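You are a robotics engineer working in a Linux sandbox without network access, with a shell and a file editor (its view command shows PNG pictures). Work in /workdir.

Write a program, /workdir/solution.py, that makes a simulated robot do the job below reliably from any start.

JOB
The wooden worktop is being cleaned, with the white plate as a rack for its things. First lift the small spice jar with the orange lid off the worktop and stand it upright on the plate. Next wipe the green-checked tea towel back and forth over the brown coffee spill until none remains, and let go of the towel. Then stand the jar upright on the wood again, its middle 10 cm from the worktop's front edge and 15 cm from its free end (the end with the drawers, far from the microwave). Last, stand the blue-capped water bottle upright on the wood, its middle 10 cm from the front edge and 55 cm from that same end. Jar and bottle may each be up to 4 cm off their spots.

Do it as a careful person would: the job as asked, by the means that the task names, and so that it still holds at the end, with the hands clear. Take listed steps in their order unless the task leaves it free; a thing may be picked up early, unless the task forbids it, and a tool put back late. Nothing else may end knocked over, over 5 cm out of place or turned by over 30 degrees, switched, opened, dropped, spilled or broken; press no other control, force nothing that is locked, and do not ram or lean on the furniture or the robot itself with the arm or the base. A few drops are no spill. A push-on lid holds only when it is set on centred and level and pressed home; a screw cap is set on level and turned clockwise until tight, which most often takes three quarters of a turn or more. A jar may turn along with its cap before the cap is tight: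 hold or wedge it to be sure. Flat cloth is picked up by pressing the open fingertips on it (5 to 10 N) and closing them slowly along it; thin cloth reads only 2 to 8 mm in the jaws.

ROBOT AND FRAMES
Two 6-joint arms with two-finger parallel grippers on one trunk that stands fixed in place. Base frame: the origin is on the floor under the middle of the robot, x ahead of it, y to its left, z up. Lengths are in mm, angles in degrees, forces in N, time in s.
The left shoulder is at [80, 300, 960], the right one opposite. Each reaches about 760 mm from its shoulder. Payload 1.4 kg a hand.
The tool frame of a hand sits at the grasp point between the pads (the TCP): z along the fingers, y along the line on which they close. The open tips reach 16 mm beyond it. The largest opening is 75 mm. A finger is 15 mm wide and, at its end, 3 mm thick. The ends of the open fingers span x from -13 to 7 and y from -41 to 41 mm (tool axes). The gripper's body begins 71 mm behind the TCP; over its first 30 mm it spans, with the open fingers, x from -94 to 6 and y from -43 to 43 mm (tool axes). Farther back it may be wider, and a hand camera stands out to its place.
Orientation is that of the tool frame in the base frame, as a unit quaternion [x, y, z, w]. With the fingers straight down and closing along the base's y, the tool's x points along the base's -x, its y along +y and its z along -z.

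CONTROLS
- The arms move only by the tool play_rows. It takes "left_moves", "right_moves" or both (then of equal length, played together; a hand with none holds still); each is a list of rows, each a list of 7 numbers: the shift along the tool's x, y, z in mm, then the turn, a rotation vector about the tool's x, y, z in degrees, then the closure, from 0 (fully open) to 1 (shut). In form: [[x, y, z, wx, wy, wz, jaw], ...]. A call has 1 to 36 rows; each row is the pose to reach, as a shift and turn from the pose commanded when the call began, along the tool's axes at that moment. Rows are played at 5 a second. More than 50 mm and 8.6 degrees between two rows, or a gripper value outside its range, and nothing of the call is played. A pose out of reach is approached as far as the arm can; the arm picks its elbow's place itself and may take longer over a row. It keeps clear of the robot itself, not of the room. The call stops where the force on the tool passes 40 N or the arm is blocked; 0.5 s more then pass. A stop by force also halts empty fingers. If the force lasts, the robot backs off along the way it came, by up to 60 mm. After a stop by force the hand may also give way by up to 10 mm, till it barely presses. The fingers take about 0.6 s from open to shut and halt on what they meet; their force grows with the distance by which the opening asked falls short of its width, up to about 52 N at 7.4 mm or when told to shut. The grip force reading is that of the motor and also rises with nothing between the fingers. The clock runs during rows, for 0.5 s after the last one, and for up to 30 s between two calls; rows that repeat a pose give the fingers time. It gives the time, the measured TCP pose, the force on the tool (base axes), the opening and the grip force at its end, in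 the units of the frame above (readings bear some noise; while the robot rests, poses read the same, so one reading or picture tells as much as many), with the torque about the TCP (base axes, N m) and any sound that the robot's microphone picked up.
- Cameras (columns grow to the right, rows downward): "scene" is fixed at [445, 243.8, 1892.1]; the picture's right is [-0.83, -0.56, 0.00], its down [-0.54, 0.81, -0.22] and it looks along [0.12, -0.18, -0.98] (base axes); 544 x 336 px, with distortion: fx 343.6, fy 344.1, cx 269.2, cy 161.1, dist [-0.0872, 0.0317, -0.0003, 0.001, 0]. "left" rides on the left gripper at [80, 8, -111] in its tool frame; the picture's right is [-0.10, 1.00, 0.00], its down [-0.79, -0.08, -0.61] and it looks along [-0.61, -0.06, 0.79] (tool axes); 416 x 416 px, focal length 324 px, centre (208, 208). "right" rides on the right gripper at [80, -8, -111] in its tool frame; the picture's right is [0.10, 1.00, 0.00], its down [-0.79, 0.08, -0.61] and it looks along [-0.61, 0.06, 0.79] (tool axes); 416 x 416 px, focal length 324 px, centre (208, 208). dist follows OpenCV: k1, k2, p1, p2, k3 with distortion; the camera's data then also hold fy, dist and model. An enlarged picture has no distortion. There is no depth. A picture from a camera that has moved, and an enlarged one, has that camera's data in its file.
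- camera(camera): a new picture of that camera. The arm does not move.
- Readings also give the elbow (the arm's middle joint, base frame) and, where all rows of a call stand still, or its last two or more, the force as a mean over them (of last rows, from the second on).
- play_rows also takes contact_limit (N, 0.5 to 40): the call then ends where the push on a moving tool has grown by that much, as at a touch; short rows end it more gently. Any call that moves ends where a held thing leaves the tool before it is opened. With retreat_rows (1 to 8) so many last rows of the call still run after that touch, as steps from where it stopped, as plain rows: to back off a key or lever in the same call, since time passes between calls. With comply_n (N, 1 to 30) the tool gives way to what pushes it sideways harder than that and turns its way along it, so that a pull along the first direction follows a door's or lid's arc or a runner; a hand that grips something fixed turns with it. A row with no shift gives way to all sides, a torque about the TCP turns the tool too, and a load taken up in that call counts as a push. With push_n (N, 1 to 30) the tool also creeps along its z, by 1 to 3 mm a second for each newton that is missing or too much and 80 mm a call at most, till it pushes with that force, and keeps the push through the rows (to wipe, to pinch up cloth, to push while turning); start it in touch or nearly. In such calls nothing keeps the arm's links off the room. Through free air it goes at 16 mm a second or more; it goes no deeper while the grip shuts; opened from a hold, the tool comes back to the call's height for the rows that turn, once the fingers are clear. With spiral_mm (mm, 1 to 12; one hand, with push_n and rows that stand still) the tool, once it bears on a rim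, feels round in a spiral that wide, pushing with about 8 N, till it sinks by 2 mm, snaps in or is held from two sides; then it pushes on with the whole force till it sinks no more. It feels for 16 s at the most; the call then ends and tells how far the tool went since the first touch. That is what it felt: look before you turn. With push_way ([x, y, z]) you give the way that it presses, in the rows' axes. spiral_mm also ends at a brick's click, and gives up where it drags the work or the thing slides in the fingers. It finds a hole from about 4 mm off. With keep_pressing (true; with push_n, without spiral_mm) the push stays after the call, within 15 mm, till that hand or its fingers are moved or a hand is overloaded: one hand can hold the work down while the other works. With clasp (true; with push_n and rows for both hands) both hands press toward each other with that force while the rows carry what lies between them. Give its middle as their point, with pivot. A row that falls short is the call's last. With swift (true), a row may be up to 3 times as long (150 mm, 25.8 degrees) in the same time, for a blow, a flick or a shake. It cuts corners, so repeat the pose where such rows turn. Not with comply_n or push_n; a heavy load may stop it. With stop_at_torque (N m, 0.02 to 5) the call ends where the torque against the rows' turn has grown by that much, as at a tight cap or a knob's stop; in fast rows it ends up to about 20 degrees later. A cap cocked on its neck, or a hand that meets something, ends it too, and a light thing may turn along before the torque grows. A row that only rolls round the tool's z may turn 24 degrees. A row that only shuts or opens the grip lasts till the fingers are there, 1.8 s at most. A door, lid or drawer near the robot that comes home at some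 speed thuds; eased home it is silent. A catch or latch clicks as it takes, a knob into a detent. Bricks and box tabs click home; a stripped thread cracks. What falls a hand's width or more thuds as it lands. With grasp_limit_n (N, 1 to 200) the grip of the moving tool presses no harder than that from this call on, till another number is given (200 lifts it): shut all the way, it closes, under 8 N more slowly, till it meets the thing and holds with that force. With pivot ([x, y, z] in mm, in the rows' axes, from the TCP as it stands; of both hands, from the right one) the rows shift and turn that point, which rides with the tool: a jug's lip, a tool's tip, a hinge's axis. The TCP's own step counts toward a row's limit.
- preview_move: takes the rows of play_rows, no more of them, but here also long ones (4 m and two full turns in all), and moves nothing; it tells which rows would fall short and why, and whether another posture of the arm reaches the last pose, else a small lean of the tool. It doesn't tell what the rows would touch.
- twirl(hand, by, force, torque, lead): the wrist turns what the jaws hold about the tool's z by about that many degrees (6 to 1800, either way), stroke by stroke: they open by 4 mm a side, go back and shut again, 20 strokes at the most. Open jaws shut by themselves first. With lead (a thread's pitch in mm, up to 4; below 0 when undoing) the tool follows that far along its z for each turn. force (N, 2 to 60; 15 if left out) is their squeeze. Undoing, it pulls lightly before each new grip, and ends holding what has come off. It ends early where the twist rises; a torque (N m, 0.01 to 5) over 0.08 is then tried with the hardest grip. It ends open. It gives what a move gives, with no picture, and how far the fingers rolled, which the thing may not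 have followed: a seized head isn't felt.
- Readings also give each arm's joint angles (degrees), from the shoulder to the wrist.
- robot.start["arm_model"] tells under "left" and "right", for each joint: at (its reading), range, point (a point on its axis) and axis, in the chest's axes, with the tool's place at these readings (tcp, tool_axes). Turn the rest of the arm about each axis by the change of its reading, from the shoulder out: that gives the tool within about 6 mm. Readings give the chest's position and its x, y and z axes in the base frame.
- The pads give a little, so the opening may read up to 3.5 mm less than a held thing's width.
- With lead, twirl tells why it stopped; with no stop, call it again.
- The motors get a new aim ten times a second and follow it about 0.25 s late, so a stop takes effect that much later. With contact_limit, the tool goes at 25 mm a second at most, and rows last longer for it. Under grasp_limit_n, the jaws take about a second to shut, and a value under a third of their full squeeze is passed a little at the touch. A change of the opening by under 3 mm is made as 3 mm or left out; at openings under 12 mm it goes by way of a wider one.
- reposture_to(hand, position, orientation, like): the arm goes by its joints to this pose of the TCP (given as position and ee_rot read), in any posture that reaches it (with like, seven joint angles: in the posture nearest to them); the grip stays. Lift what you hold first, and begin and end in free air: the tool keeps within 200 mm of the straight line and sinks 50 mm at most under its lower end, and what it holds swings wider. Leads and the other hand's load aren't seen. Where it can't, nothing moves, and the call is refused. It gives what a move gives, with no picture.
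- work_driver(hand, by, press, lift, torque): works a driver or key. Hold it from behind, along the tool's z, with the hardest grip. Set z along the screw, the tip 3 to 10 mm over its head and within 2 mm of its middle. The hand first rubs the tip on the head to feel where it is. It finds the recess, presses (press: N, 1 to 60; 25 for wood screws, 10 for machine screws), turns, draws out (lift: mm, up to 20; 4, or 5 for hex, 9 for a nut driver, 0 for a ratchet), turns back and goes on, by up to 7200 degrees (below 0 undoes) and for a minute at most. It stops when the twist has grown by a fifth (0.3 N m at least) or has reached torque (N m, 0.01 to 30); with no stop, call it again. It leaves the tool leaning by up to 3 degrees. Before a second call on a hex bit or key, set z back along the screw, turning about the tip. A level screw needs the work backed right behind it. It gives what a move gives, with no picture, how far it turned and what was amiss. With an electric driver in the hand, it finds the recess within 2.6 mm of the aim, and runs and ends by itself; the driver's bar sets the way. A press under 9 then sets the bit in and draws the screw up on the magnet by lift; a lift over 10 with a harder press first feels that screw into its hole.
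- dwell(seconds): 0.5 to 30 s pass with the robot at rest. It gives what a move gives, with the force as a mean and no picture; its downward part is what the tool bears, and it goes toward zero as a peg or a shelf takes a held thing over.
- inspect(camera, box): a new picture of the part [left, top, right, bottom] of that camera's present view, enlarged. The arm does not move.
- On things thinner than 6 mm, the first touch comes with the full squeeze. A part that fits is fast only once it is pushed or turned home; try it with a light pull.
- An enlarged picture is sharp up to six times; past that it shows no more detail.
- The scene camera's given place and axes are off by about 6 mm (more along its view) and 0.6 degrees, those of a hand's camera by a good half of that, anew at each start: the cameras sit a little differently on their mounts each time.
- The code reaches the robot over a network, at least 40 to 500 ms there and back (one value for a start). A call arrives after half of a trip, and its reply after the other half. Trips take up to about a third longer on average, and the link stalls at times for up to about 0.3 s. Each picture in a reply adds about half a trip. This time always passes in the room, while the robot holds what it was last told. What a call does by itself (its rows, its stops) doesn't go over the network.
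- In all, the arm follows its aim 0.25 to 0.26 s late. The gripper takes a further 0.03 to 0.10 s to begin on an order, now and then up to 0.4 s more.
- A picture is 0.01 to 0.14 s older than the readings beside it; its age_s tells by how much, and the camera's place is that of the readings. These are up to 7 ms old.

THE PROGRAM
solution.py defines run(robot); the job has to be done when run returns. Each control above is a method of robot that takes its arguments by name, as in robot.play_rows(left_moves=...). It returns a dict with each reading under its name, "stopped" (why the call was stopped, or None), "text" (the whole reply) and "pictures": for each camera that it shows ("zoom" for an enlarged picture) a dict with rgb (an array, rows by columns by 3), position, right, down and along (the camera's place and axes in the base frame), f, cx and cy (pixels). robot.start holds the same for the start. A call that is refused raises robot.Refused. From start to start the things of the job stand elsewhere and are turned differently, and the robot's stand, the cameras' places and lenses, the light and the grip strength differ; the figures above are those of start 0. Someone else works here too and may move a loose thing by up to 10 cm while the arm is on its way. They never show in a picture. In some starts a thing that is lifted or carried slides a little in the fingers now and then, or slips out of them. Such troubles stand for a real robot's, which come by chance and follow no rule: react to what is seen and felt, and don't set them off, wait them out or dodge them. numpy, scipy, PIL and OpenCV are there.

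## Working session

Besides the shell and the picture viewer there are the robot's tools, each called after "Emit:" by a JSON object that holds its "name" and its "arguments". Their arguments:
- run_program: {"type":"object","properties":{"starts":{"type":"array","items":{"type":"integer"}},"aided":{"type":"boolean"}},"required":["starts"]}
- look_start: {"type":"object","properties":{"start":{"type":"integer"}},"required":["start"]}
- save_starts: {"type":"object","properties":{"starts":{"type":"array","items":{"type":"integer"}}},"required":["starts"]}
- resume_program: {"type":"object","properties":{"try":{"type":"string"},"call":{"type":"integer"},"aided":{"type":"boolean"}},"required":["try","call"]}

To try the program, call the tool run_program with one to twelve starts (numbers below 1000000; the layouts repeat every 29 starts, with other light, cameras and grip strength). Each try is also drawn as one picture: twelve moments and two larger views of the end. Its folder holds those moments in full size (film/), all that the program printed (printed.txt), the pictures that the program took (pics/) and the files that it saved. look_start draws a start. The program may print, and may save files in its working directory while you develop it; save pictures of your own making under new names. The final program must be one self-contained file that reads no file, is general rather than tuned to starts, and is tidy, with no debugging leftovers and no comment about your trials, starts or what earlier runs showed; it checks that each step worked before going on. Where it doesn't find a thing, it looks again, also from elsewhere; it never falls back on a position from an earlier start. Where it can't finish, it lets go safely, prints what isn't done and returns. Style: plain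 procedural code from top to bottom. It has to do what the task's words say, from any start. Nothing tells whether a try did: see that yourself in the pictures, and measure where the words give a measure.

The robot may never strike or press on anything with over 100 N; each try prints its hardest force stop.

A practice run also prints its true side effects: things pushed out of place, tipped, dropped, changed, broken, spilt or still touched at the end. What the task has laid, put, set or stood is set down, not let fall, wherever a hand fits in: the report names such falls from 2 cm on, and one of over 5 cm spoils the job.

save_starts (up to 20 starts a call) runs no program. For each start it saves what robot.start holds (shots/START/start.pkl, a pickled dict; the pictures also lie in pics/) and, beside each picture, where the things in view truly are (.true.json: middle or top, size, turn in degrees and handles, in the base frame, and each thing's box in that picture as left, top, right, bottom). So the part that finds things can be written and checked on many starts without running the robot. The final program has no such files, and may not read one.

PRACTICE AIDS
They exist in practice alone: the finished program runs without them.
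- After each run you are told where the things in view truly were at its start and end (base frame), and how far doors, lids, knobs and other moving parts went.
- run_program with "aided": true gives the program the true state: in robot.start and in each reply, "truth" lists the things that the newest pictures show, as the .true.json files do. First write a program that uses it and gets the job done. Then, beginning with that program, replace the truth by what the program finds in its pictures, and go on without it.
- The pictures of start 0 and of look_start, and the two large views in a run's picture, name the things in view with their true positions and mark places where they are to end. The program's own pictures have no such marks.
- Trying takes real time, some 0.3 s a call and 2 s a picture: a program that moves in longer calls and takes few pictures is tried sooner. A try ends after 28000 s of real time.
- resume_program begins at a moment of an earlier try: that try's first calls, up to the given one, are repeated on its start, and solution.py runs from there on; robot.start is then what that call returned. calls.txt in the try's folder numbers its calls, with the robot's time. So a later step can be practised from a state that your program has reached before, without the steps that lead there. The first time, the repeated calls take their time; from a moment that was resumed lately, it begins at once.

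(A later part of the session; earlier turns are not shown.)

Emit:
{"name": "run_program", "arguments": {"starts": [114,85,100,105], "aided": true}}

```text
start 114: the program ran to its end; ended at 196 s after 126 calls; force stops 0; side effects: spice is still touched; picture: runs/024_start114/film.png
truly, at the start (base frame, mm): spice jar middle [586.0, 136.0, 960.0], turned 62.0 degrees; side plate middle [751.0, 60.0, 920.0], turned 0.0 degrees; tea towel middle [660.0, -334.0, 913.0], its own corners [[519.0, -436.0, 911.0], [525.0, -434.0, 913.0], [525.0, -434.0, 915.0], [521.0, -427.0, 917.0]], 26% lying open; counter worktop top [788.0, -420.0, 910.0], turned -90.0 degrees; water bottle middle [776.0, 40.0, 1023.0], turned 0.0 degrees; lid middle [586.0, 136.0, 1004.0], turned 62.0 degrees; top counter drawer middle [724.0, 78.0, 778.0], slid to 0.0 (shut 0.0, open 475.0); left counter cupboard door middle [527.0, -504.0, 510.0], turned to 0.0 degrees (shut 0.0, open 94.0)
truly, at the end (base frame, mm): spice jar middle [570.0, -196.0, 1053.0], turned 16.0 degrees; side plate middle [751.0, 60.0, 920.0], turned 0.0 degrees; tea towel middle [660.0, -334.0, 913.0], its own corners [[519.0, -436.0, 911.0], [525.0, -434.0, 913.0], [525.0, -434.0, 915.0], [521.0, -427.0, 917.0]], 26% lying open; counter worktop top [788.0, -420.0, 910.0], turned -90.0 degrees; water bottle middle [776.0, 40.0, 1023.0], turned 0.0 degrees; lid middle [564.0, -182.0, 1095.0], turned 16.0 degrees; lid middle [776.0, 40.0, 1126.0], turned 0.0 degrees; top counter drawer middle [724.0, 78.0, 778.0], slid to 0.0 (shut 0.0, open 475.0)
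truly, parts that move: top counter drawer slides from 0 (shut) to 475 (open) mm: 0 at the start, 0 to 0 on the way, 0 at the end; left counter cupboard door turns from 0 (shut) to 94 (open) degrees: 0 at the start, 0 to 0 on the way, 0 at the end
42 41.0

start 85: the program ran to its end; ended at 163 s after 125 calls; force stops 0; side effects: spice is still touched; picture: runs/024_start85/film.png
truly, at the start (base frame, mm): spice jar middle [586.0, 136.0, 960.0], turned 62.0 degrees; side plate middle [751.0, 60.0, 920.0], turned 0.0 degrees; tea towel middle [660.0, -334.0, 913.0], its own corners [[519.0, -436.0, 911.0], [525.0, -434.0, 913.0], [525.0, -434.0, 915.0], [521.0, -427.0, 917.0]], 26% lying open; counter worktop top [788.0, -420.0, 910.0], turned -90.0 degrees; water bottle middle [776.0, 40.0, 1023.0], turned 0.0 degrees; lid middle [586.0, 136.0, 1004.0], turned 62.0 degrees; top counter drawer middle [724.0, 78.0, 778.0], slid to 0.0 (shut 0.0, open 475.0); left counter cupboard door middle [527.0, -504.0, 510.0], turned to 0.0 degrees (shut 0.0, open 94.0)
truly, at the end (base frame, mm): spice jar middle [570.0, -199.0, 1054.0], turned 16.0 degrees; side plate middle [751.0, 60.0, 920.0], turned 0.0 degrees; tea towel middle [660.0, -334.0, 913.0], its own corners [[519.0, -436.0, 911.0], [525.0, -434.0, 913.0], [525.0, -434.0, 915.0], [521.0, -427.0, 917.0]], 26% lying open; counter worktop top [788.0, -420.0, 910.0], turned -90.0 degrees; water bottle middle [776.0, 40.0, 1023.0], turned 0.0 degrees; lid middle [563.0, -185.0, 1096.0], turned 16.0 degrees; lid middle [776.0, 40.0, 1126.0], turned 0.0 degrees; top counter drawer middle [724.0, 78.0, 778.0], slid to 0.0 (shut 0.0, open 475.0)
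truly, parts that move: top counter drawer slides from 0 (shut) to 475 (open) mm: 0 at the start, 0 to 0 on the way, 0 at the end; left counter cupboard door turns from 0 (shut) to 94 (open) degrees: 0 at the start, 0 to 0 on the way, 0 at the end; second counter drawer slides from 0 (shut) to 475 (open) mm: 0 at the start, 0 to 0 on the way, 0 at the end
42 41.2

start 100: the program ran to its end; ended at 146 s after 125 calls; force stops 0; side effects: spice is still touched; spice does not stay where it was left; picture: runs/024_start100/film.png
truly, at the start (base frame, mm): spice jar middle [555.0, 129.0, 960.0], turned 141.0 degrees; side plate middle [712.0, 60.0, 920.0], turned 0.0 degrees; tea towel middle [710.0, -334.0, 913.0], its own corners [[569.0, -436.0, 911.0], [575.0, -434.0, 913.0], [575.0, -434.0, 915.0], [571.0, -427.0, 917.0]], 26% lying open; counter worktop top [838.0, -420.0, 910.0], turned -90.0 degrees; water bottle middle [737.0, 40.0, 1023.0], turned 0.0 degrees; lid middle [555.0, 129.0, 1004.0], turned 141.0 degrees
truly, at the end (base frame, mm): spice jar middle [587.0, -177.0, 1061.0], turned 100.0 degrees; side plate middle [712.0, 60.0, 920.0], turned 0.0 degrees; tea towel middle [710.0, -334.0, 913.0], its own corners [[569.0, -436.0, 911.0], [575.0, -434.0, 913.0], [575.0, -434.0, 915.0], [571.0, -427.0, 917.0]], 26% lying open; counter worktop top [838.0, -420.0, 910.0], turned -90.0 degrees; water bottle middle [737.0, 40.0, 1023.0], turned 0.0 degrees; lid middle [577.0, -160.0, 1101.0], turned 100.0 degrees; lid middle [737.0, 40.0, 1126.0], turned 0.0 degrees; top counter drawer middle [774.0, 78.0, 778.0], slid to 0.0 (shut 0.0, open 475.0)
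truly, parts that move: top counter drawer slides from 0 (shut) to 475 (open) mm: 0 at the start, 0 to 0 on the way, 0 at the end; second counter drawer slides from 0 (shut) to 475 (open) mm: 0 at the start, 0 to 0 on the way, 0 at the end
42 41.2

start 105: the program ran to its end; ended at 182 s after 126 calls; force stops 0; side effects: spice is still touched; picture: runs/024_start105/film.png
truly, at the start (base frame, mm): spice jar middle [623.0, 214.0, 960.0], turned -54.0 degrees; side plate middle [656.0, 60.0, 920.0], turned 0.0 degrees; tea towel middle [660.0, -334.0, 913.0], its own corners [[519.0, -436.0, 911.0], [525.0, -434.0, 913.0], [525.0, -434.0, 915.0], [521.0, -427.0, 917.0]], 26% lying open; counter worktop top [788.0, -420.0, 910.0], turned -90.0 degrees; water bottle middle [681.0, 40.0, 1023.0], turned 0.0 degrees; lid middle [623.0, 214.0, 1004.0], turned -54.0 degrees; top counter drawer middle [724.0, 78.0, 778.0], slid to 0.0 (shut 0.0, open 475.0); left counter cupboard door middle [527.0, -504.0, 510.0], turned to 0.0 degrees (shut 0.0, open 94.0)
truly, at the end (base frame, mm): spice jar middle [575.0, -170.0, 1056.0], turned -109.0 degrees; side plate middle [656.0, 60.0, 920.0], turned 0.0 degrees; tea towel middle [660.0, -334.0, 913.0], its own corners [[519.0, -436.0, 911.0], [525.0, -434.0, 913.0], [525.0, -434.0, 915.0], [521.0, -427.0, 917.0]], 26% lying open; counter worktop top [788.0, -420.0, 910.0], turned -90.0 degrees; water bottle middle [681.0, 40.0, 1023.0], turned 0.0 degrees; lid middle [568.0, -155.0, 1097.0], turned -109.0 degrees; lid middle [681.0, 40.0, 1126.0], turned 0.0 degrees; top counter drawer middle [724.0, 78.0, 778.0], slid to 0.0 (shut 0.0, open 475.0)
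truly, parts that move: top counter drawer slides from 0 (shut) to 475 (open) mm: 0 at the start, 0 to 0 on the way, 0 at the end; left counter cupboard door turns from 0 (shut) to 94 (open) degrees: 0 at the start, 0 to 0 on the way, 0 at the end; second counter drawer slides from 0 (shut) to 475 (open) mm: 0 at the start, 0 to 0 on the way, 0 at the end
42 41.1
```

```bash
cd /workdir && wc -l src/*.py && cat build.sh && cat src/a_head.py src/b_geom.py
```

```text
   28 src/a_head.py
   81 src/b_geom.py
  283 src/c_see.py
  202 src/d_arm.py
  141 src/e_track.py
   50 src/f_plan.py
  519 src/g_job.py
   30 src/x_emulate.py
    1 src/y_steps.py
   63 src/z_debug.py
 1398 total
#!/bin/bash
# usage: build.sh [debug]
cd /workdir
cat src/a_head.py src/b_geom.py src/c_see.py src/d_arm.py src/e_track.py src/f_plan.py src/g_job.py > solution.py
if [ "$1" = debug ]; then cat src/y_steps.py src/z_debug.py >> solution.py; fi
if [ "$1" = emul ]; then cat src/y_steps.py src/z_debug.py src/x_emulate.py >> solution.py; fi
python3 -m py_compile solution.py && wc -l solution.py
"""Rack the spice jar on the plate, wipe up the coffee, then stand jar and bottle on their spots.

Lengths are in mm and angles in degrees, in the robot's base frame. The things, the spill and the
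worktop's edges are found in the pictures. The right hand wipes; jar and bottle are moved by the
hand that reaches them best. Each step ends with a look that shows whether it has worked.
"""
import cv2
import numpy as np
from scipy import ndimage
from scipy.optimize import least_squares, lsq_linear
from scipy.spatial.transform import Rotation

# The worktop and the things on it. Heights are counted from each thing's foot. mark_z is the height
# of the lid's middle or of the rim, and printed the span of heights in which a slide shows. A grasp
# is the fingers' pitch and their height; the flatter ones reach farther.
TOP = 910.0
TOP_THICKNESS = 40.0
PLATE_FLOOR = 6.0
PLATE_FLAT = 72.0
PLATE = dict(name="plate", radius=99.5, height=20.0, mark_z=19.0, size_error=0.04)
JAR = dict(name="jar", radius=21.5, height=103.0, mark_z=95.0, size_error=0.05, lid_radius=18.8, lid_half=8.0,
           weight=1.2, squeeze=35.0, held_width=42.0, printed=(-5, 100),
           grasps=[(58, 58), (66, 64), (74, 70), (45, 58)])
BOTTLE = dict(name="bottle", radius=32.0, height=217.0, mark_z=209.0, size_error=0.08, lid_radius=14.9, lid_half=8.0,
              weight=5.0, squeeze=26.0, held_width=56.0, printed=(45, 140),
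              grasps=[(80, 120), (88, 124), (94, 128), (97, 133), (65, 120)])

UP = np.array([0.0, 0.0, 1.0])


# ---------------------------------------------------------------- geometry

def unit(v):
    return np.asarray(v, float) / np.linalg.norm(v)


def at(xy, z):
    return np.array([xy[0], xy[1], z], float)


def turn(degrees):
    """Rotation matrix of a rotation vector."""
    return Rotation.from_rotvec(degrees, degrees=True).as_matrix()


def turn_of(matrix):
    return Rotation.from_matrix(matrix).as_rotvec(degrees=True)


def facing(yaw, pitch, roll=0.0):
    """Tool orientation with the fingers raised by pitch from straight down, toward yaw."""
    return Rotation.from_euler("ZYZ", [yaw, 180 - pitch, roll], degrees=True).as_matrix()


def heading(yaw):
    return np.array([np.cos(np.radians(yaw)), np.sin(np.radians(yaw)), 0.0])


def ring(centre, radius, count=72):
    """Points round a level circle."""
    angle = np.linspace(0, 2 * np.pi, count, endpoint=False)
    return centre + radius * np.c_[np.cos(angle), np.sin(angle), np.zeros(count)]


def view_of(picture):
    """A picture with its camera: the columns of axes are right, down and along."""
    axes = np.array([picture["right"], picture["down"], picture["along"]], float).T
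    return dict(rgb=picture["rgb"].astype(np.float32),
                at=np.array(picture["position"], float),
                axes=Rotation.from_matrix(axes).as_matrix(),
                dist=np.array(picture.get("dist", np.zeros(5)), float),
                f=np.array([picture["f"], picture.get("fy", picture["f"])]),
                c=np.array([picture["cx"], picture["cy"]]) - 0.5)


def project(view, points):
    """Pixels of points; what lies behind the camera or far off its axis lands far outside."""
    local = (np.asarray(points, float) - view["at"]) @ view["axes"]
    depth = np.maximum(local[..., 2], 1e-3)
    x, y = np.clip(local[..., 0] / depth, -50, 50), np.clip(local[..., 1] / depth, -50, 50)
    k1, k2, p1, p2, k3 = view["dist"]
    r2 = np.minimum(x * x + y * y, 1.5)
    gain = 1 + r2 * (k1 + r2 * (k2 + r2 * k3))
    bent = np.stack([x * gain + 2 * p1 * x * y + p2 * (r2 + 2 * x * x),
                     y * gain + 2 * p2 * x * y + p1 * (r2 + 2 * y * y)], -1)
    return bent * view["f"] + view["c"]


def rays(view, pixels):
    """Directions through pixels, scaled to a depth of one."""
    plain = ((np.asarray(pixels, float) - view["c"]) / view["f"]).reshape(-1, 1, 2)
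    xy = cv2.undistortPoints(plain, np.eye(3), view["dist"]).reshape(-1, 2)
    return (np.c_[xy, np.ones(len(xy))] @ view["axes"].T).reshape(np.shape(pixels)[:-1] + (3,))


def on_level(view, pixels, z):
    """Where the rays through pixels meet the level z."""
    ray = rays(view, pixels)
    return view["at"] + ray * (z - view["at"][2]) / np.minimum(ray[..., 2:], -1e-3)


def in_frame(view, pixels, margin=1):
    rows, columns = view["rgb"].shape[:2]
    return np.all((pixels >= margin) & (pixels <= np.array([columns, rows]) - 1 - margin), -1)


def sample(image, pixels):
    grid = np.asarray(pixels, np.float32)
    return cv2.remap(image, grid[..., 0], grid[..., 1], cv2.INTER_LINEAR, borderMode=cv2.BORDER_REPLICATE)
```

```bash
cd /workdir && cat src/d_arm.py src/e_track.py
```

```text
# ---------------------------------------------------------------- moving the arms

JOINTS = [0, 1, 3, 4, 5, 6]
STIFFNESS = np.array([80.0, 80.0, 80.0, 10.0, 10.0, 10.0])   # N m per radian
FRICTION = np.array([0.4, 0.7, 0.6, 0.6, 0.45, 0.3])         # degrees by which a joint trails
MOST_TRIM = 3.0                                              # degrees by which a joint is led at most
ELBOW_LIMIT = 19.0
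OPEN = 75.0

state = {}


class Trouble(Exception):
    """A step has failed and cannot be mended."""


def chain(hand, q, offsets=None):
    """Position and orientation of the tool at joint angles q, and its Jacobian (per radian).

    In the arm's rest posture the joints' offsets turn the tool but do not shift it.
    """
    arm = state[hand]
    model, offsets = arm["model"], arm["offsets"] if offsets is None else offsets
    rotation, shift, points, axes = np.eye(3), state["chest"] - arm["rest_levers"] @ offsets, [], []
    for angle, joint in zip(q, JOINTS):
        point, axis = np.array(model["point"][joint]), unit(model["axis"][joint])
        points.append(rotation @ point + shift)
        axes.append(rotation @ axis)
        step = cv2.Rodrigues(axis * np.radians(angle - model["at"][joint]))[0]
        shift = shift + rotation @ (point - step @ point)
        rotation = rotation @ step
    position = rotation @ model["tcp"] + shift
    jacobian = np.vstack([np.cross(axes, position - np.array(points)).T, np.array(axes).T])
    return position, rotation @ arm["tool_axes"], jacobian


def solve(hand, position, orientation, q, limits=None):
    """Joint angles near q for a pose, and by how many mm they fall short of it."""
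    low, high = state[hand]["limits"] if limits is None else limits
    weights = np.array([1, 1, 1, 200, 200, 200.0])
    q = np.clip(q, low, high)
    for _ in range(40):
        p, r, jacobian = chain(hand, q)
        miss = weights * np.r_[position - p, cv2.Rodrigues(orientation @ r.T)[0].ravel()]
        system = np.vstack([np.radians(jacobian * weights[:, None]), 0.1 * np.eye(6)])
        bounds = (np.maximum(low - q, -15), np.minimum(high - q, 15))
        step = lsq_linear(system, np.r_[miss, np.zeros(6)], bounds, method="bvls").x
        q = q + step
        if abs(step).max() < 0.01:
            break
    return q, float(np.linalg.norm(miss))


def reachable(hand, position, orientation):
    seed = np.array([0.0, 25.0, 80.0, 20.0, 90.0, 0.0])
    return solve(hand, position, orientation, seed)[1] < 1.0


def bearing(hand, point):
    """The yaw in which the arm stretches toward a point."""
    way = np.asarray(point)[:2] - state[hand]["pivot"]
    return float(np.degrees(np.arctan2(way[1], way[0])))


def read(reply):
    """Note the readings of a reply, and hand it on."""
    for hand in ("left", "right"):
        state[hand]["q"] = np.array(reply[hand + "_joint angles"], float)[JOINTS]
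        state[hand].update(width=reply[hand + "_gripper_width"], squeeze=reply[hand + "_grip_force"])
    return reply


def prepare(robot):
    """Take in the arms' models and present poses."""
    state.clear()
    start = robot.start
    state.update(robot=robot, chest=np.array(start["chest position"], float))
    for hand in ("left", "right"):
        model = start["arm_model"][hand]
        limits = np.array(model["range"], float)[JOINTS].T + [[1.5], [-1.5]]
        limits[0, 2] = ELBOW_LIMIT
        state[hand] = dict(model=model, limits=limits, pivot=(state["chest"] + model["point"][0])[:2], jaw=0.0,
                           tool_axes=Rotation.from_matrix(np.array(model["tool_axes"]).T).as_matrix(),
                           offsets=np.zeros(6), rest_levers=np.zeros((3, 6)), push=np.zeros(3))
    read(start)
    for hand in ("left", "right"):
        state[hand]["rest_levers"] = np.radians(chain(hand, state[hand]["q"])[2][:3])
        adopt_pose(hand)


def pose(hand):
    """Where the tool is, with the joints' calibrated offsets."""
    return chain(hand, state[hand]["q"] + state[hand]["offsets"])[:2]


def aim(hand):
    """Where the tool is meant to be."""
    return chain(hand, state[hand]["aim"])[:2]


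def give(hand, q, push):
    """By how much the soft joints must be led for the tool to exert the force push."""
    return np.degrees(chain(hand, q)[2][:3].T @ push / 1000 / STIFFNESS)


def adopt_pose(hand):
    """Take the present pose as the arm's aim, as is needed after a call was cut short."""
    arm = state[hand]
    arm["aim"], arm["trim"] = arm["q"] + arm["offsets"], np.zeros(6)
    arm["command"] = arm["q"] + give(hand, arm["aim"], arm["push"])


def steps_between(hand, first, last):
    """Joint commands that lead from first to last in steps that a row can take."""
    (p0, r0, _), (p1, r1, _) = chain(hand, first), chain(hand, last)
    if np.linalg.norm(p1 - p0) < 46 and np.linalg.norm(turn_of(r0.T @ r1)) < 7.5:
        return [last]
    return steps_between(hand, first, (first + last) / 2) + steps_between(hand, (first + last) / 2, last)


def play(hand, commands, jaws, **options):
    """Play joint commands as rows; says whether all were played."""
    arm = state[hand]
    steps = [(step, jaw) for before, command, jaw in zip([arm["command"], *commands], commands, jaws)
             for step in steps_between(hand, before, command)]
    for first in range(0, len(steps), 36):
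        p0, r0, _ = chain(hand, arm["command"])
        rows = []
        for command, jaw in steps[first:first + 36]:
            p, r, _ = chain(hand, command)
            rows.append([float(v) for v in (*(r0.T @ (p - p0)), *turn_of(r0.T @ r), jaw)])
        reply = read(state["robot"].play_rows(**{hand + "_moves": rows}, **options))
        arm["command"], arm["jaw"] = command, jaw
        if reply["stopped"] or "out of reach" in reply["text"]:
            if "now the measured one" in reply["text"]:
                arm["push"] = np.zeros(3)
            adopt_pose(hand)
            return False
    return True


def command_for(hand, q, push, trim):
    """The joint command that takes the arm to q and makes it push; at a joint's limit, the nearest one."""
    low, high = state[hand]["limits"]
    command = q - state[hand]["offsets"] + give(hand, q, push) + trim
    if np.all((low <= command) & (command <= high)):
        return command
    return solve(hand, *chain(hand, command)[:2], command)[0]


def move(hand, *poses, speed=150.0, push=None, jaw=None):
    """Go through the poses on straight lines, starting and ending gently, at speed mm/s.

    On the way the tool's push and the closure change to the given ones. Says whether nothing stopped the arm.
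    """
    arm = state[hand]
    poses = [aim(hand), *poses]
    lengths = [max(np.linalg.norm(p1 - p0), 4 * np.linalg.norm(turn_of(r0.T @ r1)), 1e-3)
               for (p0, r0), (p1, r1) in zip(poses, poses[1:])]
    marks = np.r_[0, np.cumsum(lengths)]
    push = arm["push"] if push is None else np.asarray(push, float)
    jaw = arm["jaw"] if jaw is None else jaw
    count = int(max(5 * marks[-1] / speed, np.linalg.norm(push - arm["push"]))) + 3
    pace = np.minimum(np.minimum(np.arange(count) + 1, count - np.arange(count) - 0.5), 3)
    shares = np.cumsum(pace) / pace.sum()
    q, trim, commands = arm["aim"], arm["trim"], []
    for share in shares:
        leg = min(np.searchsorted(marks, share * marks[-1]) - 1, len(lengths) - 1)
        part = (share * marks[-1] - marks[leg]) / lengths[leg]
        (p0, r0), (p1, r1) = poses[leg:leg + 2]
        before, (q, _) = q, solve(hand, p0 + part * (p1 - p0), r0 @ turn(part * turn_of(r0.T @ r1)), q)
        trim = trim + (np.sign(q - before) * FRICTION - trim) * np.minimum(abs(q - before) / 1.0, 1)
        commands.append(command_for(hand, q, arm["push"] + share * (push - arm["push"]), trim))
    jaws = arm["jaw"] + shares * (jaw - arm["jaw"])
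    arm.update(aim=q, trim=trim, push=push)
    return play(hand, commands, np.clip(jaws, 0, 1))


def settle(hand, tolerance, tries=6):
    """Lead each joint on until the tool is at its aim, within tolerance (ahead, sideways, up).

    A joint that sticks, or has to turn back, gets a little more. Says whether nothing stopped the arm.
    """
    arm = state[hand]
    goal, goal_turn = aim(hand)
    went = arm["trim"]
    for _ in range(tries):
        position, orientation = pose(hand)
        miss = turn([0, 0, -bearing(hand, goal)]) @ (goal - position)
        if np.all(abs(miss) <= tolerance) and np.linalg.norm(turn_of(goal_turn @ orientation.T)) < 1.5:
            break
        before, now = arm["q"], arm["q"] + arm["offsets"]
        room = np.clip(arm["limits"] - arm["command"], -MOST_TRIM - arm["trim"], MOST_TRIM - arm["trim"])
        lag = solve(hand, goal, goal_turn, now, now + room + [[-0.01], [0.01]])[0] - now
        arm["trim"] = arm["trim"] + (abs(lag) > 0.1) * (lag + (lag * went <= 0) * np.sign(lag) * 0.7 * FRICTION)
        command = command_for(hand, arm["aim"], arm["push"], arm["trim"])
        if not play(hand, [(arm["command"] + command) / 2, command], [arm["jaw"]] * 2):
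            return False
        went = (arm["q"] - before) * (abs(arm["q"] - before) > 0.05)
    return True


# ---------------------------------------------------------------- keeping track of things
# One Kalman filter holds the errors of the joints and cameras and the places of the things,
# so that every picture of a thing also calibrates the camera that took it.

SLOTS = dict(left=np.r_[0:12], right=np.r_[12:24], scene=np.r_[24:30],
             jar=np.r_[30:32], bottle=np.r_[32:34], plate=np.r_[34:36])
FINGER_TIPS = np.array([[4.2, -39.4, 16.0], [4.2, 39.4, 16.0]])


def begin_tracking():
    hand = [0.7, 0.7, 0.7, 2.6, 2.0, 3.0] + [3.0] * 3 + [0.4] * 3
    state.update(belief=np.zeros(36), doubt=np.diag(np.square(2 * hand + [7.0] * 3 + [0.6] * 3 + [1.0] * 6)),
                 known=set(), held=None)


def place(thing):
    """Where the thing is believed to stand, as x and y."""
    return state["belief"][SLOTS[thing["name"]]].copy()


def set_place(thing, xy, spread, belief=None, doubt=None):
    """Forget where the thing was, and take it to be within about spread of xy."""
    slots = SLOTS[thing["name"]]
    belief, doubt = (state["belief"], state["doubt"]) if belief is None else (belief, doubt)
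    belief[slots], doubt[slots], doubt[:, slots] = xy[:2], 0, 0
    doubt[slots, slots] = spread ** 2


def floor_at(xy):
    """Height of what a thing stands on there: the plate or the wood."""
    on_plate = "plate" in state["known"] and np.linalg.norm(xy[:2] - place(PLATE)) < PLATE["radius"]
    return TOP + PLATE_FLOOR * on_plate


def corrected(view, belief=None):
    """The view with its camera where the filter believes it to be."""
    error = (state["belief"] if belief is None else belief)[SLOTS[view["camera"]]]
    position, axes = view["at"], view["axes"]
    if view["camera"] != "scene":
        (p0, r0), (p1, r1, _) = view["tool"], chain(view["camera"], view["q"] + error[:6], error[:6])
        position, axes = p1 + r1 @ r0.T @ (position - p0), r1 @ r0.T @ axes
    return dict(view, at=position + axes @ error[-6:-3], axes=axes @ turn(error[-3:]))


def weigh(miss, slots, belief, doubt):
    """The belief and doubt after a measurement whose scaled residual is miss(belief), and its surprise."""
    guess = belief
    for _ in range(3):
        residual, slope = miss(guess), np.zeros((len(miss(guess)), len(belief)))
        for slot in slots:
            slope[:, slot] = (residual - miss(guess + 0.01 * (np.arange(len(belief)) == slot))) / 0.01
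        news = residual + slope @ (guess - belief)
        spread = slope @ doubt @ slope.T + np.eye(len(news))
        surprise = news @ np.linalg.solve(spread, news)
        spread += np.eye(len(news)) * max(0.0, surprise / 6 - 1)
        gain = doubt @ slope.T @ np.linalg.inv(spread)
        guess = belief + gain @ news
    return guess, doubt - gain @ slope @ doubt, surprise


def accept(belief, doubt):
    """Make this the filter's state, and give the arms their new offsets."""
    state.update(belief=belief, doubt=(doubt + doubt.T) / 2)
    for hand in ("left", "right"):
        arm, offsets = state[hand], belief[SLOTS[hand][:6]]
        arm.update(aim=arm["aim"] + offsets - arm["offsets"], offsets=offsets)


def track_fingers(view):
    """Learn from the open fingertips in a hand camera's view how that camera sits on its mount."""
    tips = finger_tips(view["rgb"]) if state[view["camera"]]["width"] > OPEN - 1 else None
    if tips is None:
        return

    def miss(belief):
        offsets = belief[SLOTS[view["camera"]][:6]]
        position, orientation, _ = chain(view["camera"], view["q"] + offsets, offsets)
        return (tips - project(corrected(view, belief), position + FINGER_TIPS @ orientation.T)).ravel() / 1.5
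    belief, doubt, surprise = weigh(miss, SLOTS[view["camera"]][6:], state["belief"], state["doubt"])
    if surprise < 15:
        accept(belief, doubt)


def track(view, thing):
    """Look for the upright thing in the view and learn from it; says whether it was found."""
    seen_from = corrected(view)
    slots = np.r_[SLOTS[view["camera"]], SLOTS[thing["name"]]]
    known = thing["name"] in state["known"]
    expected = at(place(thing), floor_at(place(thing)) + thing["mark_z"]) if known else None
    candidates = plate_candidates(seen_from) if thing is PLATE else lid_candidates(seen_from, thing, expected)
    for moved in (False, True) if known else (True,):
        for centre in candidates:
            belief, doubt = state["belief"].copy(), state["doubt"].copy()
            if moved:
                set_place(thing, centre, 200.0, belief, doubt)
            z = (TOP if thing is PLATE else floor_at(belief[slots[-2:]])) + thing["mark_z"]
            seen = (centre - seen_from["at"]) @ seen_from["axes"]

            def miss(guess):
                camera = corrected(view, guess)
                due = (at(guess[slots[-2:]], z) - camera["at"]) @ camera["axes"]
                aside = (unit(seen) - unit(due))[:2] / (0.003 + 0.4 / np.linalg.norm(seen))
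                return np.r_[aside, np.log(np.linalg.norm(seen) / np.linalg.norm(due)) / thing["size_error"]]
            belief, doubt, surprise = weigh(miss, slots, belief, doubt)
            likely = not known or np.linalg.norm(belief[slots[-2:]] - place(thing)) < 170
            if surprise < (7 if moved else 14) and likely and 400 < belief[slots[-2]] < 1150:
                accept(belief, doubt)
                state["known"].add(thing["name"])
                return True
    return False


def snap(camera, box=None):
    """A new picture, or an enlarged part of one, with the arm's pose as read."""
    robot = state["robot"]
    if box:
        picture = robot.inspect(camera=camera, box=box)["pictures"]["zoom"]
    else:
        picture = robot.camera(camera=camera)["pictures"][camera]
    view = dict(view_of(picture), camera=camera)
    if camera != "scene":
        view.update(q=state[camera]["q"], tool=chain(camera, state[camera]["q"], np.zeros(6))[:2])
    return view


def look(camera):
    """Take a picture and track the things in it; gives the names of those that it shows."""
    view = state["view"] = snap(camera)
    if camera != "scene":
        joints = SLOTS[camera][:6]
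        state["doubt"][joints, joints] += np.square([0.08, 0.08, 0.08, 0.2, 0.2, 0.2])
        track_fingers(view)
    return {thing["name"] for thing in (JAR, PLATE, BOTTLE) if thing is not state["held"] and track(view, thing)}


def blocks(margin=0.0, without=None):
    """The standing things as cylinders: middle, radius and height."""
    return [(place(thing), thing["radius"] + margin, thing["height"] + margin) for thing in (PLATE, JAR, BOTTLE)
            if thing["name"] in state["known"] and thing is not without and thing is not state["held"]]
```

```bash
cd /workdir && cat src/f_plan.py src/g_job.py | head -330
```

```text
# ---------------------------------------------------------------- keeping clear

# The hand as spheres in the tool frame: x, y, z and radius.
HAND = np.array([[0, 38, 8, 7], [0, -38, 8, 7], [-15, 36, -25, 14], [-15, -36, -25, 14],
                 [-25, 35, -65, 26], [-25, -35, -65, 26], [-70, 30, -85, 28], [-70, -30, -85, 28],
                 [35, 0, -125, 25], [80, 0, -111, 22], [-44, 0, -140, 45], [-44, 0, -200, 45],
                 [-30, 0, -260, 45]], float)


def clearance(position, orientation, obstacles):
    """Least gap between the hand, with what it holds, and upright cylinders."""
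    centres = position + HAND[:, :3] @ orientation.T
    gaps = [100.0]
    for middle, radius, height in obstacles:
        aside, above = np.linalg.norm(centres[:, :2] - middle, axis=1) - radius, centres[:, 2] - TOP - height
        apart = np.where((aside > 0) & (above > 0), np.hypot(aside, above), np.maximum(aside, above))
        gaps.append((apart - HAND[:, 3]).min() * (1 if height > 60 else 4))
        if state["held"] and height > 60:
            gaps.append(np.linalg.norm(position[:2] - middle) - radius - state["held"]["radius"])
    return min(gaps)


def way_through(corners, start, goal):
    """Poses every 20 mm along the corners, turning evenly from orientation start to goal."""
    marks = np.r_[0, np.cumsum(np.linalg.norm(np.diff(corners, axis=0), axis=1) + 1e-6)]
    shares = np.linspace(0, 1, int(marks[-1] / 20) + 2)[1:]
    return [(np.array([np.interp(share * marks[-1], marks, column) for column in np.transpose(corners)]),
             start @ turn(share * turn_of(start.T @ goal))) for share in shares]


def route(hand, position, orientation, detours):
    """The shortest way to a pose, straight or by one of the detours, that keeps well clear of the things."""
    here, start = aim(hand)
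    best, best_mark = None, -np.inf
    for detour in [np.zeros(3), *detours]:
        way = way_through([here, (here + position) / 2 + detour, position], start, orientation)
        gaps = np.array([clearance(p, r, blocks()) for p, r in way])
        mark = min(gaps.min(), 35) + np.minimum(gaps, 35).mean() - 0.05 * np.linalg.norm(detour)
        if mark > best_mark and (best is None or reachable(hand, *way[len(way) // 2])):
            best, best_mark = way, mark
    return best


def travel(hand, position, orientation, jaw=None):
    """Take the empty hand to a pose, round or over the things."""
    back = -heading(bearing(hand, position))
    detours = [rise * UP + away * back for rise in (0, 60, 140) for away in (0, 80, 160)][1:]
    return move(hand, *route(hand, position, orientation, detours), speed=200, jaw=jaw)


# ---------------------------------------------------------------- looking round

# Poses from which the hand cameras overlook the worktop: x, y, z, yaw and pitch.
LOOKOUTS = dict(
    left=[(340, 300, 1140, 0, 28), (340, 420, 1150, 8, 30), (380, 380, 1170, -25, 38), (380, 150, 1170, -10, 38)],
    right=[(340, -300, 1140, 0, 28), (420, -260, 1160, 32, 38), (360, -170, 1150, 18, 32)])


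def facing_toward(position, target):
    """Orientation in which the hand camera sees target below the fingertips."""
    way = target - position
    yaw = np.degrees(np.arctan2(way[1], way[0]))
    return facing(yaw, np.clip(np.degrees(np.arctan2(np.hypot(*way[:2]) + 135, 20 - way[2])) - 16, 36, 70))


def go_to_lookout(hand, number, target=None):
    x, y, z, yaw, pitch = LOOKOUTS[hand][number]
    position = np.array([x, y, z], float)
    travel(hand, position, facing(yaw, pitch) if target is None else facing_toward(position, target))


def raise_hand(hand):
    """Bring the hand up from beside the worktop, drawing it back first."""
    position, orientation = pose(hand)
    yaw = bearing(hand, position)
    back = at(state[hand]["pivot"], 0) + heading(yaw) * min(265.0, np.linalg.norm(position[:2] - state[hand]["pivot"]))
    move(hand, (at(back, position[2]), orientation), (at(back, 1000), facing(yaw, 20)),
         (at(back, 1120), facing(yaw, 28)), jaw=0.0)


def agreed_spill(views, front):
    """The fullest sight of the spill that another picture bears out, or None."""
    pools = [pool for pool in (find_spill(view, front, blocks(12)) for view in views) if len(pool) > 150]
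    borne_out = [pool for pool in pools
                 if sum(np.linalg.norm(pool.mean(0) - other.mean(0)) < 45 for other in pools) > 1]
    return max(borne_out, key=len, default=None)


def survey():
    """Find the things, the spill and the worktop's edges, and calibrate both arms on them."""
    look("scene")
    for hand in ("left", "right"):
        raise_hand(hand)
    views = []
    for again in (False, True, True):
        for hand in ("left", "right"):
            for number in range(len(LOOKOUTS[hand])):
                aimed = (again or hand == "right") and number > 0 and "plate" in state["known"]
                go_to_lookout(hand, number, at(place(PLATE), TOP + 60) if aimed else None)
                for camera in ("scene", hand) if number == 0 else (hand,):
                    look(camera)
                    views.append(state["view"])
        seen = [corrected(view) for view in views]
        front = find_edge(seen, 0, 1, (-350, 400), blocks(12))
        end = front and find_edge(seen, 1, -1, (front + 20, front + 400), blocks(12))
        spill = agreed_spill(seen, front) if end else None
        if spill is not None and len(state["known"]) == 3:
            state.update(front=front, end=end, spill=spill)
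            return
    raise Trouble("the plate, the jar, the bottle, the spill and the worktop's edges were not all found")


def sighted(hands, thing):
    """Whether new pictures show the thing standing, so that its place is well known.

    From straight above a fallen thing's lid looks much the same, so a hand's camera has to see it.
    """
    look("scene")
    slots = SLOTS[thing["name"]]
    return sum(thing["name"] in look(hand) for hand in hands) > 0 and state["doubt"][slots, slots].sum() < 13 ** 2


def search(thing):
    """Look for the thing from one place after another until it is seen standing."""
    if sighted(("left", "right"), thing):
        return
    for forget in (False, True):
        if forget:
            state["known"].discard(thing["name"])
        for hand in ("left", "right"):
            for number in range(len(LOOKOUTS[hand]))[::-1]:
                go_to_lookout(hand, number, None if forget else at(place(thing), TOP + thing["mark_z"]))
                if sighted([hand], thing):
                    return
    raise Trouble(f"the {thing['name']} is not seen standing anywhere")


# ---------------------------------------------------------------- moving the jar and the bottle

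LIFT = 39.0      # a thing is carried this high over the wood, which clears the plate's rim


def standoff(position, yaw, pitch, back):
    """The pose so far back, and a little up, on the way to position."""
    return position - back * heading(yaw) + 0.3 * back * UP, facing(yaw, pitch)


def shortfall(hand, position, yaw, pitch):
    """How far short of a position the arm's reach ends, if it is still to lift there."""
    for short in range(0, 30, 2):
        if reachable(hand, position + 20 * UP - short * heading(yaw), facing(yaw, pitch)):
            return short
    return 30


def best_yaw(hand, thing, xy, grip_height, pitch):
    """The yaw in which the hand comes best to a thing standing at xy, and a mark for room and reach."""
    middle = at(xy, floor_at(xy) + grip_height)
    options = []
    for swing in (0, 12, -12, 25, -25, 40, -40):
        yaw = bearing(hand, xy) + swing
        short = shortfall(hand, middle, yaw, pitch)
        poses = [standoff(middle - short * heading(yaw), yaw, pitch, back) for back in (0, 60, 35, 110)]
        room = min(clearance(*one, blocks(without=thing)) for one in poses)
        if short < 0.7 * thing["radius"] and room > -15 and all(reachable(hand, *one) for one in poses[:2]):
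            options.append((min(room, 20) - 0.1 * abs(swing) - 60 * short / thing["radius"], yaw))
        if room > 20 and (options or short == 30):
            break
    return max(options)[::-1] if options else (None, -np.inf)


def plan_grasp(thing, target):
    """Hand, yaw, pitch and grip height that suit both where the thing stands and its target."""
    best, best_mark = None, -np.inf
    for hand in ("left", "right"):
        for rank, (pitch, grip_height) in enumerate(thing["grasps"]):
            yaw, mark = best_yaw(hand, thing, place(thing), grip_height, pitch)
            mark = min(mark, best_yaw(hand, thing, target, grip_height, pitch)[1]) - rank
            if mark > best_mark:
                best, best_mark = dict(hand=hand, yaw=yaw, pitch=pitch, grip_height=grip_height), mark
            if best_mark > 16:
                return best
    if best is None:
        raise Trouble(f"no hand can take the {thing['name']} to its place")
    return best


def grasp_pose(thing, grasp, back):
    """The pose so far back from gripping the thing, or from as near to its middle as the arm reaches."""
    middle = at(place(thing), floor_at(place(thing)) + grasp["grip_height"])
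    yaw, pitch = grasp["yaw"], grasp["pitch"]
    return standoff(middle - shortfall(grasp["hand"], middle, yaw, pitch) * heading(yaw), yaw, pitch, back)


def draw_back(hand, distance):
    """Draw the open hand back and a little up, along the way its fingers point."""
    position, orientation = aim(hand)
    way = unit(at(orientation[:, 2], 0))
    move(hand, (position - distance * (way - 0.3 * UP), orientation), speed=70)


def grip(hand, jaw, limit=None):
    """Open or shut the fingers where the hand stands, squeezing no harder than limit."""
    options = dict(grasp_limit_n=limit) if limit else {}
    play(hand, [state[hand]["command"]] * 4, np.r_[np.linspace(state[hand]["jaw"], jaw, 4)[1:], jaw], **options)


def foot_of(grasp):
    """Where the middle of the held thing's foot is."""
    position, orientation = pose(grasp["hand"])
    return position + orientation @ grasp["foot"]


def held_stripes(thing, grasp):
    position, orientation = pose(grasp["hand"])
    view = corrected(snap(grasp["hand"]))
    return stripes_of(view, thing, position + orientation @ grasp["first_foot"], orientation @ grasp["axis"])


def pick_up(thing, grasp, patience):
    """Close in on the thing, looking at every step, and grip it; says whether it is held.

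    Patience is how many of the last looks may have missed the thing.
    """
    hand, planned, last, missed = grasp["hand"], place(thing), thing["radius"] + 35, 0
    planned_short = np.linalg.norm(grasp_pose(thing, grasp, 0)[0][:2] - planned)
    travel(hand, *grasp_pose(thing, grasp, last + 115), jaw=0.0)
    for back in (last + 50, last, last, 0):
        missed = 0 if thing["name"] in look(hand) or thing["name"] in look("scene") else missed + 1
        too_far = np.linalg.norm(grasp_pose(thing, grasp, 0)[0][:2] - place(thing)) > planned_short + 5
        if np.linalg.norm(place(thing) - planned) > 18 or missed > patience + (back > 0) or too_far:
            draw_back(hand, 0 if back > last else 50)
            return False
        arrived = move(hand, grasp_pose(thing, grasp, back), speed=70)
        if not arrived or (back <= last and not settle(hand, (4.0, 1.5, 4.0))):
            draw_back(hand, 70)
            return False
    grip(hand, 1.0, thing["squeeze"])
    if not -7 < state[hand]["width"] - thing["held_width"] < 9:
        grip(hand, 0.0)
        draw_back(hand, 110)
        return False
    position, orientation = pose(hand)
    foot = orientation.T @ (at(place(thing), floor_at(place(thing))) - position)
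    grasp.update(foot=foot, first_foot=foot, axis=orientation.T @ UP, tilt=facing(grasp["yaw"], 0).T @ orientation)
    grasp["stripes"] = held_stripes(thing, grasp)
    state.update(held=thing, grasp=grasp)
    return True


def still_holds(hand):
    return state[hand]["width"] > 20 and state[hand]["squeeze"] > 12


def follow_slide(thing, grasp):
    """See how far the held thing has slid down in the fingers, and move its foot with it."""
    slide = slide_between(grasp["stripes"], held_stripes(thing, grasp))
    slid = grasp["first_foot"] - slide * grasp["axis"]
    grasp["foot"] = min(grasp["foot"], slid, key=lambda foot: foot @ grasp["axis"])
    return np.linalg.norm(grasp["foot"] - grasp["first_foot"])


def on_rim(thing, xy):
    """Whether the thing's foot would meet the plate's rim there."""
    return PLATE_FLAT - thing["radius"] < np.linalg.norm(xy[:2] - place(PLATE)) < PLATE["radius"] + thing["radius"] + 3


def carry(thing, grasp, target_of):
    """Lift the held thing and bring it over its target; says whether it got there.

    It goes in short legs. Before each, the hand makes up for what the thing has slid in the
    fingers, and the other things are looked at again. A long slide ends it over level ground.
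    """
    hand = grasp["hand"]
    detours = [reach * heading(angle) for reach in (40, 80, 130) for angle in range(0, 360, 45)]
    for _ in range(20):
        position, orientation = aim(hand)
        level = TOP + LIFT - (orientation @ grasp["foot"])[2]
        if position[2] < level - 4 or pose(hand)[0][2] < level - 8:
            going = (move(hand, (at(position, level), orientation), speed=25, push=thing["weight"] * UP)
                     and settle(hand, (10.0, 10.0, 4.0), tries=4))
        else:
            look("scene")
            target = target_of()
            yaw = best_yaw(hand, thing, target, grasp["grip_height"], grasp["pitch"])[0]
            orientation = orientation if yaw is None else facing(yaw, 0) @ grasp["tilt"]
            goal = at(target - (orientation @ grasp["foot"])[:2], level)
            if np.linalg.norm(goal - position) < 6:
                return settle(hand, (4.0, 3.0, 7.0), tries=4)
            way = route(hand, goal, orientation, detours)
            going = move(hand, *(way if len(way) < 6 else way[:4]), speed=50)
        if not going or not still_holds(hand):
            return False
        if follow_slide(thing, grasp) > 18 and not on_rim(thing, foot_of(grasp)):
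            return False
    return False


def bring(thing, grasp, target_of):
    """Carry the thing to its target; should it slip onto the plate's rim, to level ground near by."""
    ends = [place(thing), target_of()]
    for _ in range(3):
        if carry(thing, grasp, target_of) or not still_holds(grasp["hand"]):
            return
        foot = foot_of(grasp)
        rests_on = TOP + PLATE["height"] - 5 if on_rim(thing, foot) else floor_at(foot)
        grasp["foot"] = grasp["foot"] - max(foot[2] - rests_on, 0) * grasp["axis"]
        if not on_rim(thing, foot):
            return
        nearer = min(ends, key=lambda end: np.linalg.norm(end - foot[:2]))
        target_of = lambda: nearer


def set_down():
    """Lower what is held step by step until it sinks no more, let go, and draw the hand back.

    The joints may stick for a step, so well above the ground it takes two stalls in a row.
    """
    thing, grasp = state["held"], state["grasp"]
    hand, stalls = grasp["hand"], 0
    for number in range(16):
        foot, (position, orientation) = foot_of(grasp), aim(hand)
        height = foot[2] - floor_at(foot)
        step = np.clip(height - 6, 5, 12)
        if not still_holds(hand) or not move(hand, (position - step * UP, orientation), speed=25):
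            break
        stalls = stalls + 1 if number > 0 and foot[2] - foot_of(grasp)[2] < 0.35 * step else 0
        if stalls > (height > 12):
```

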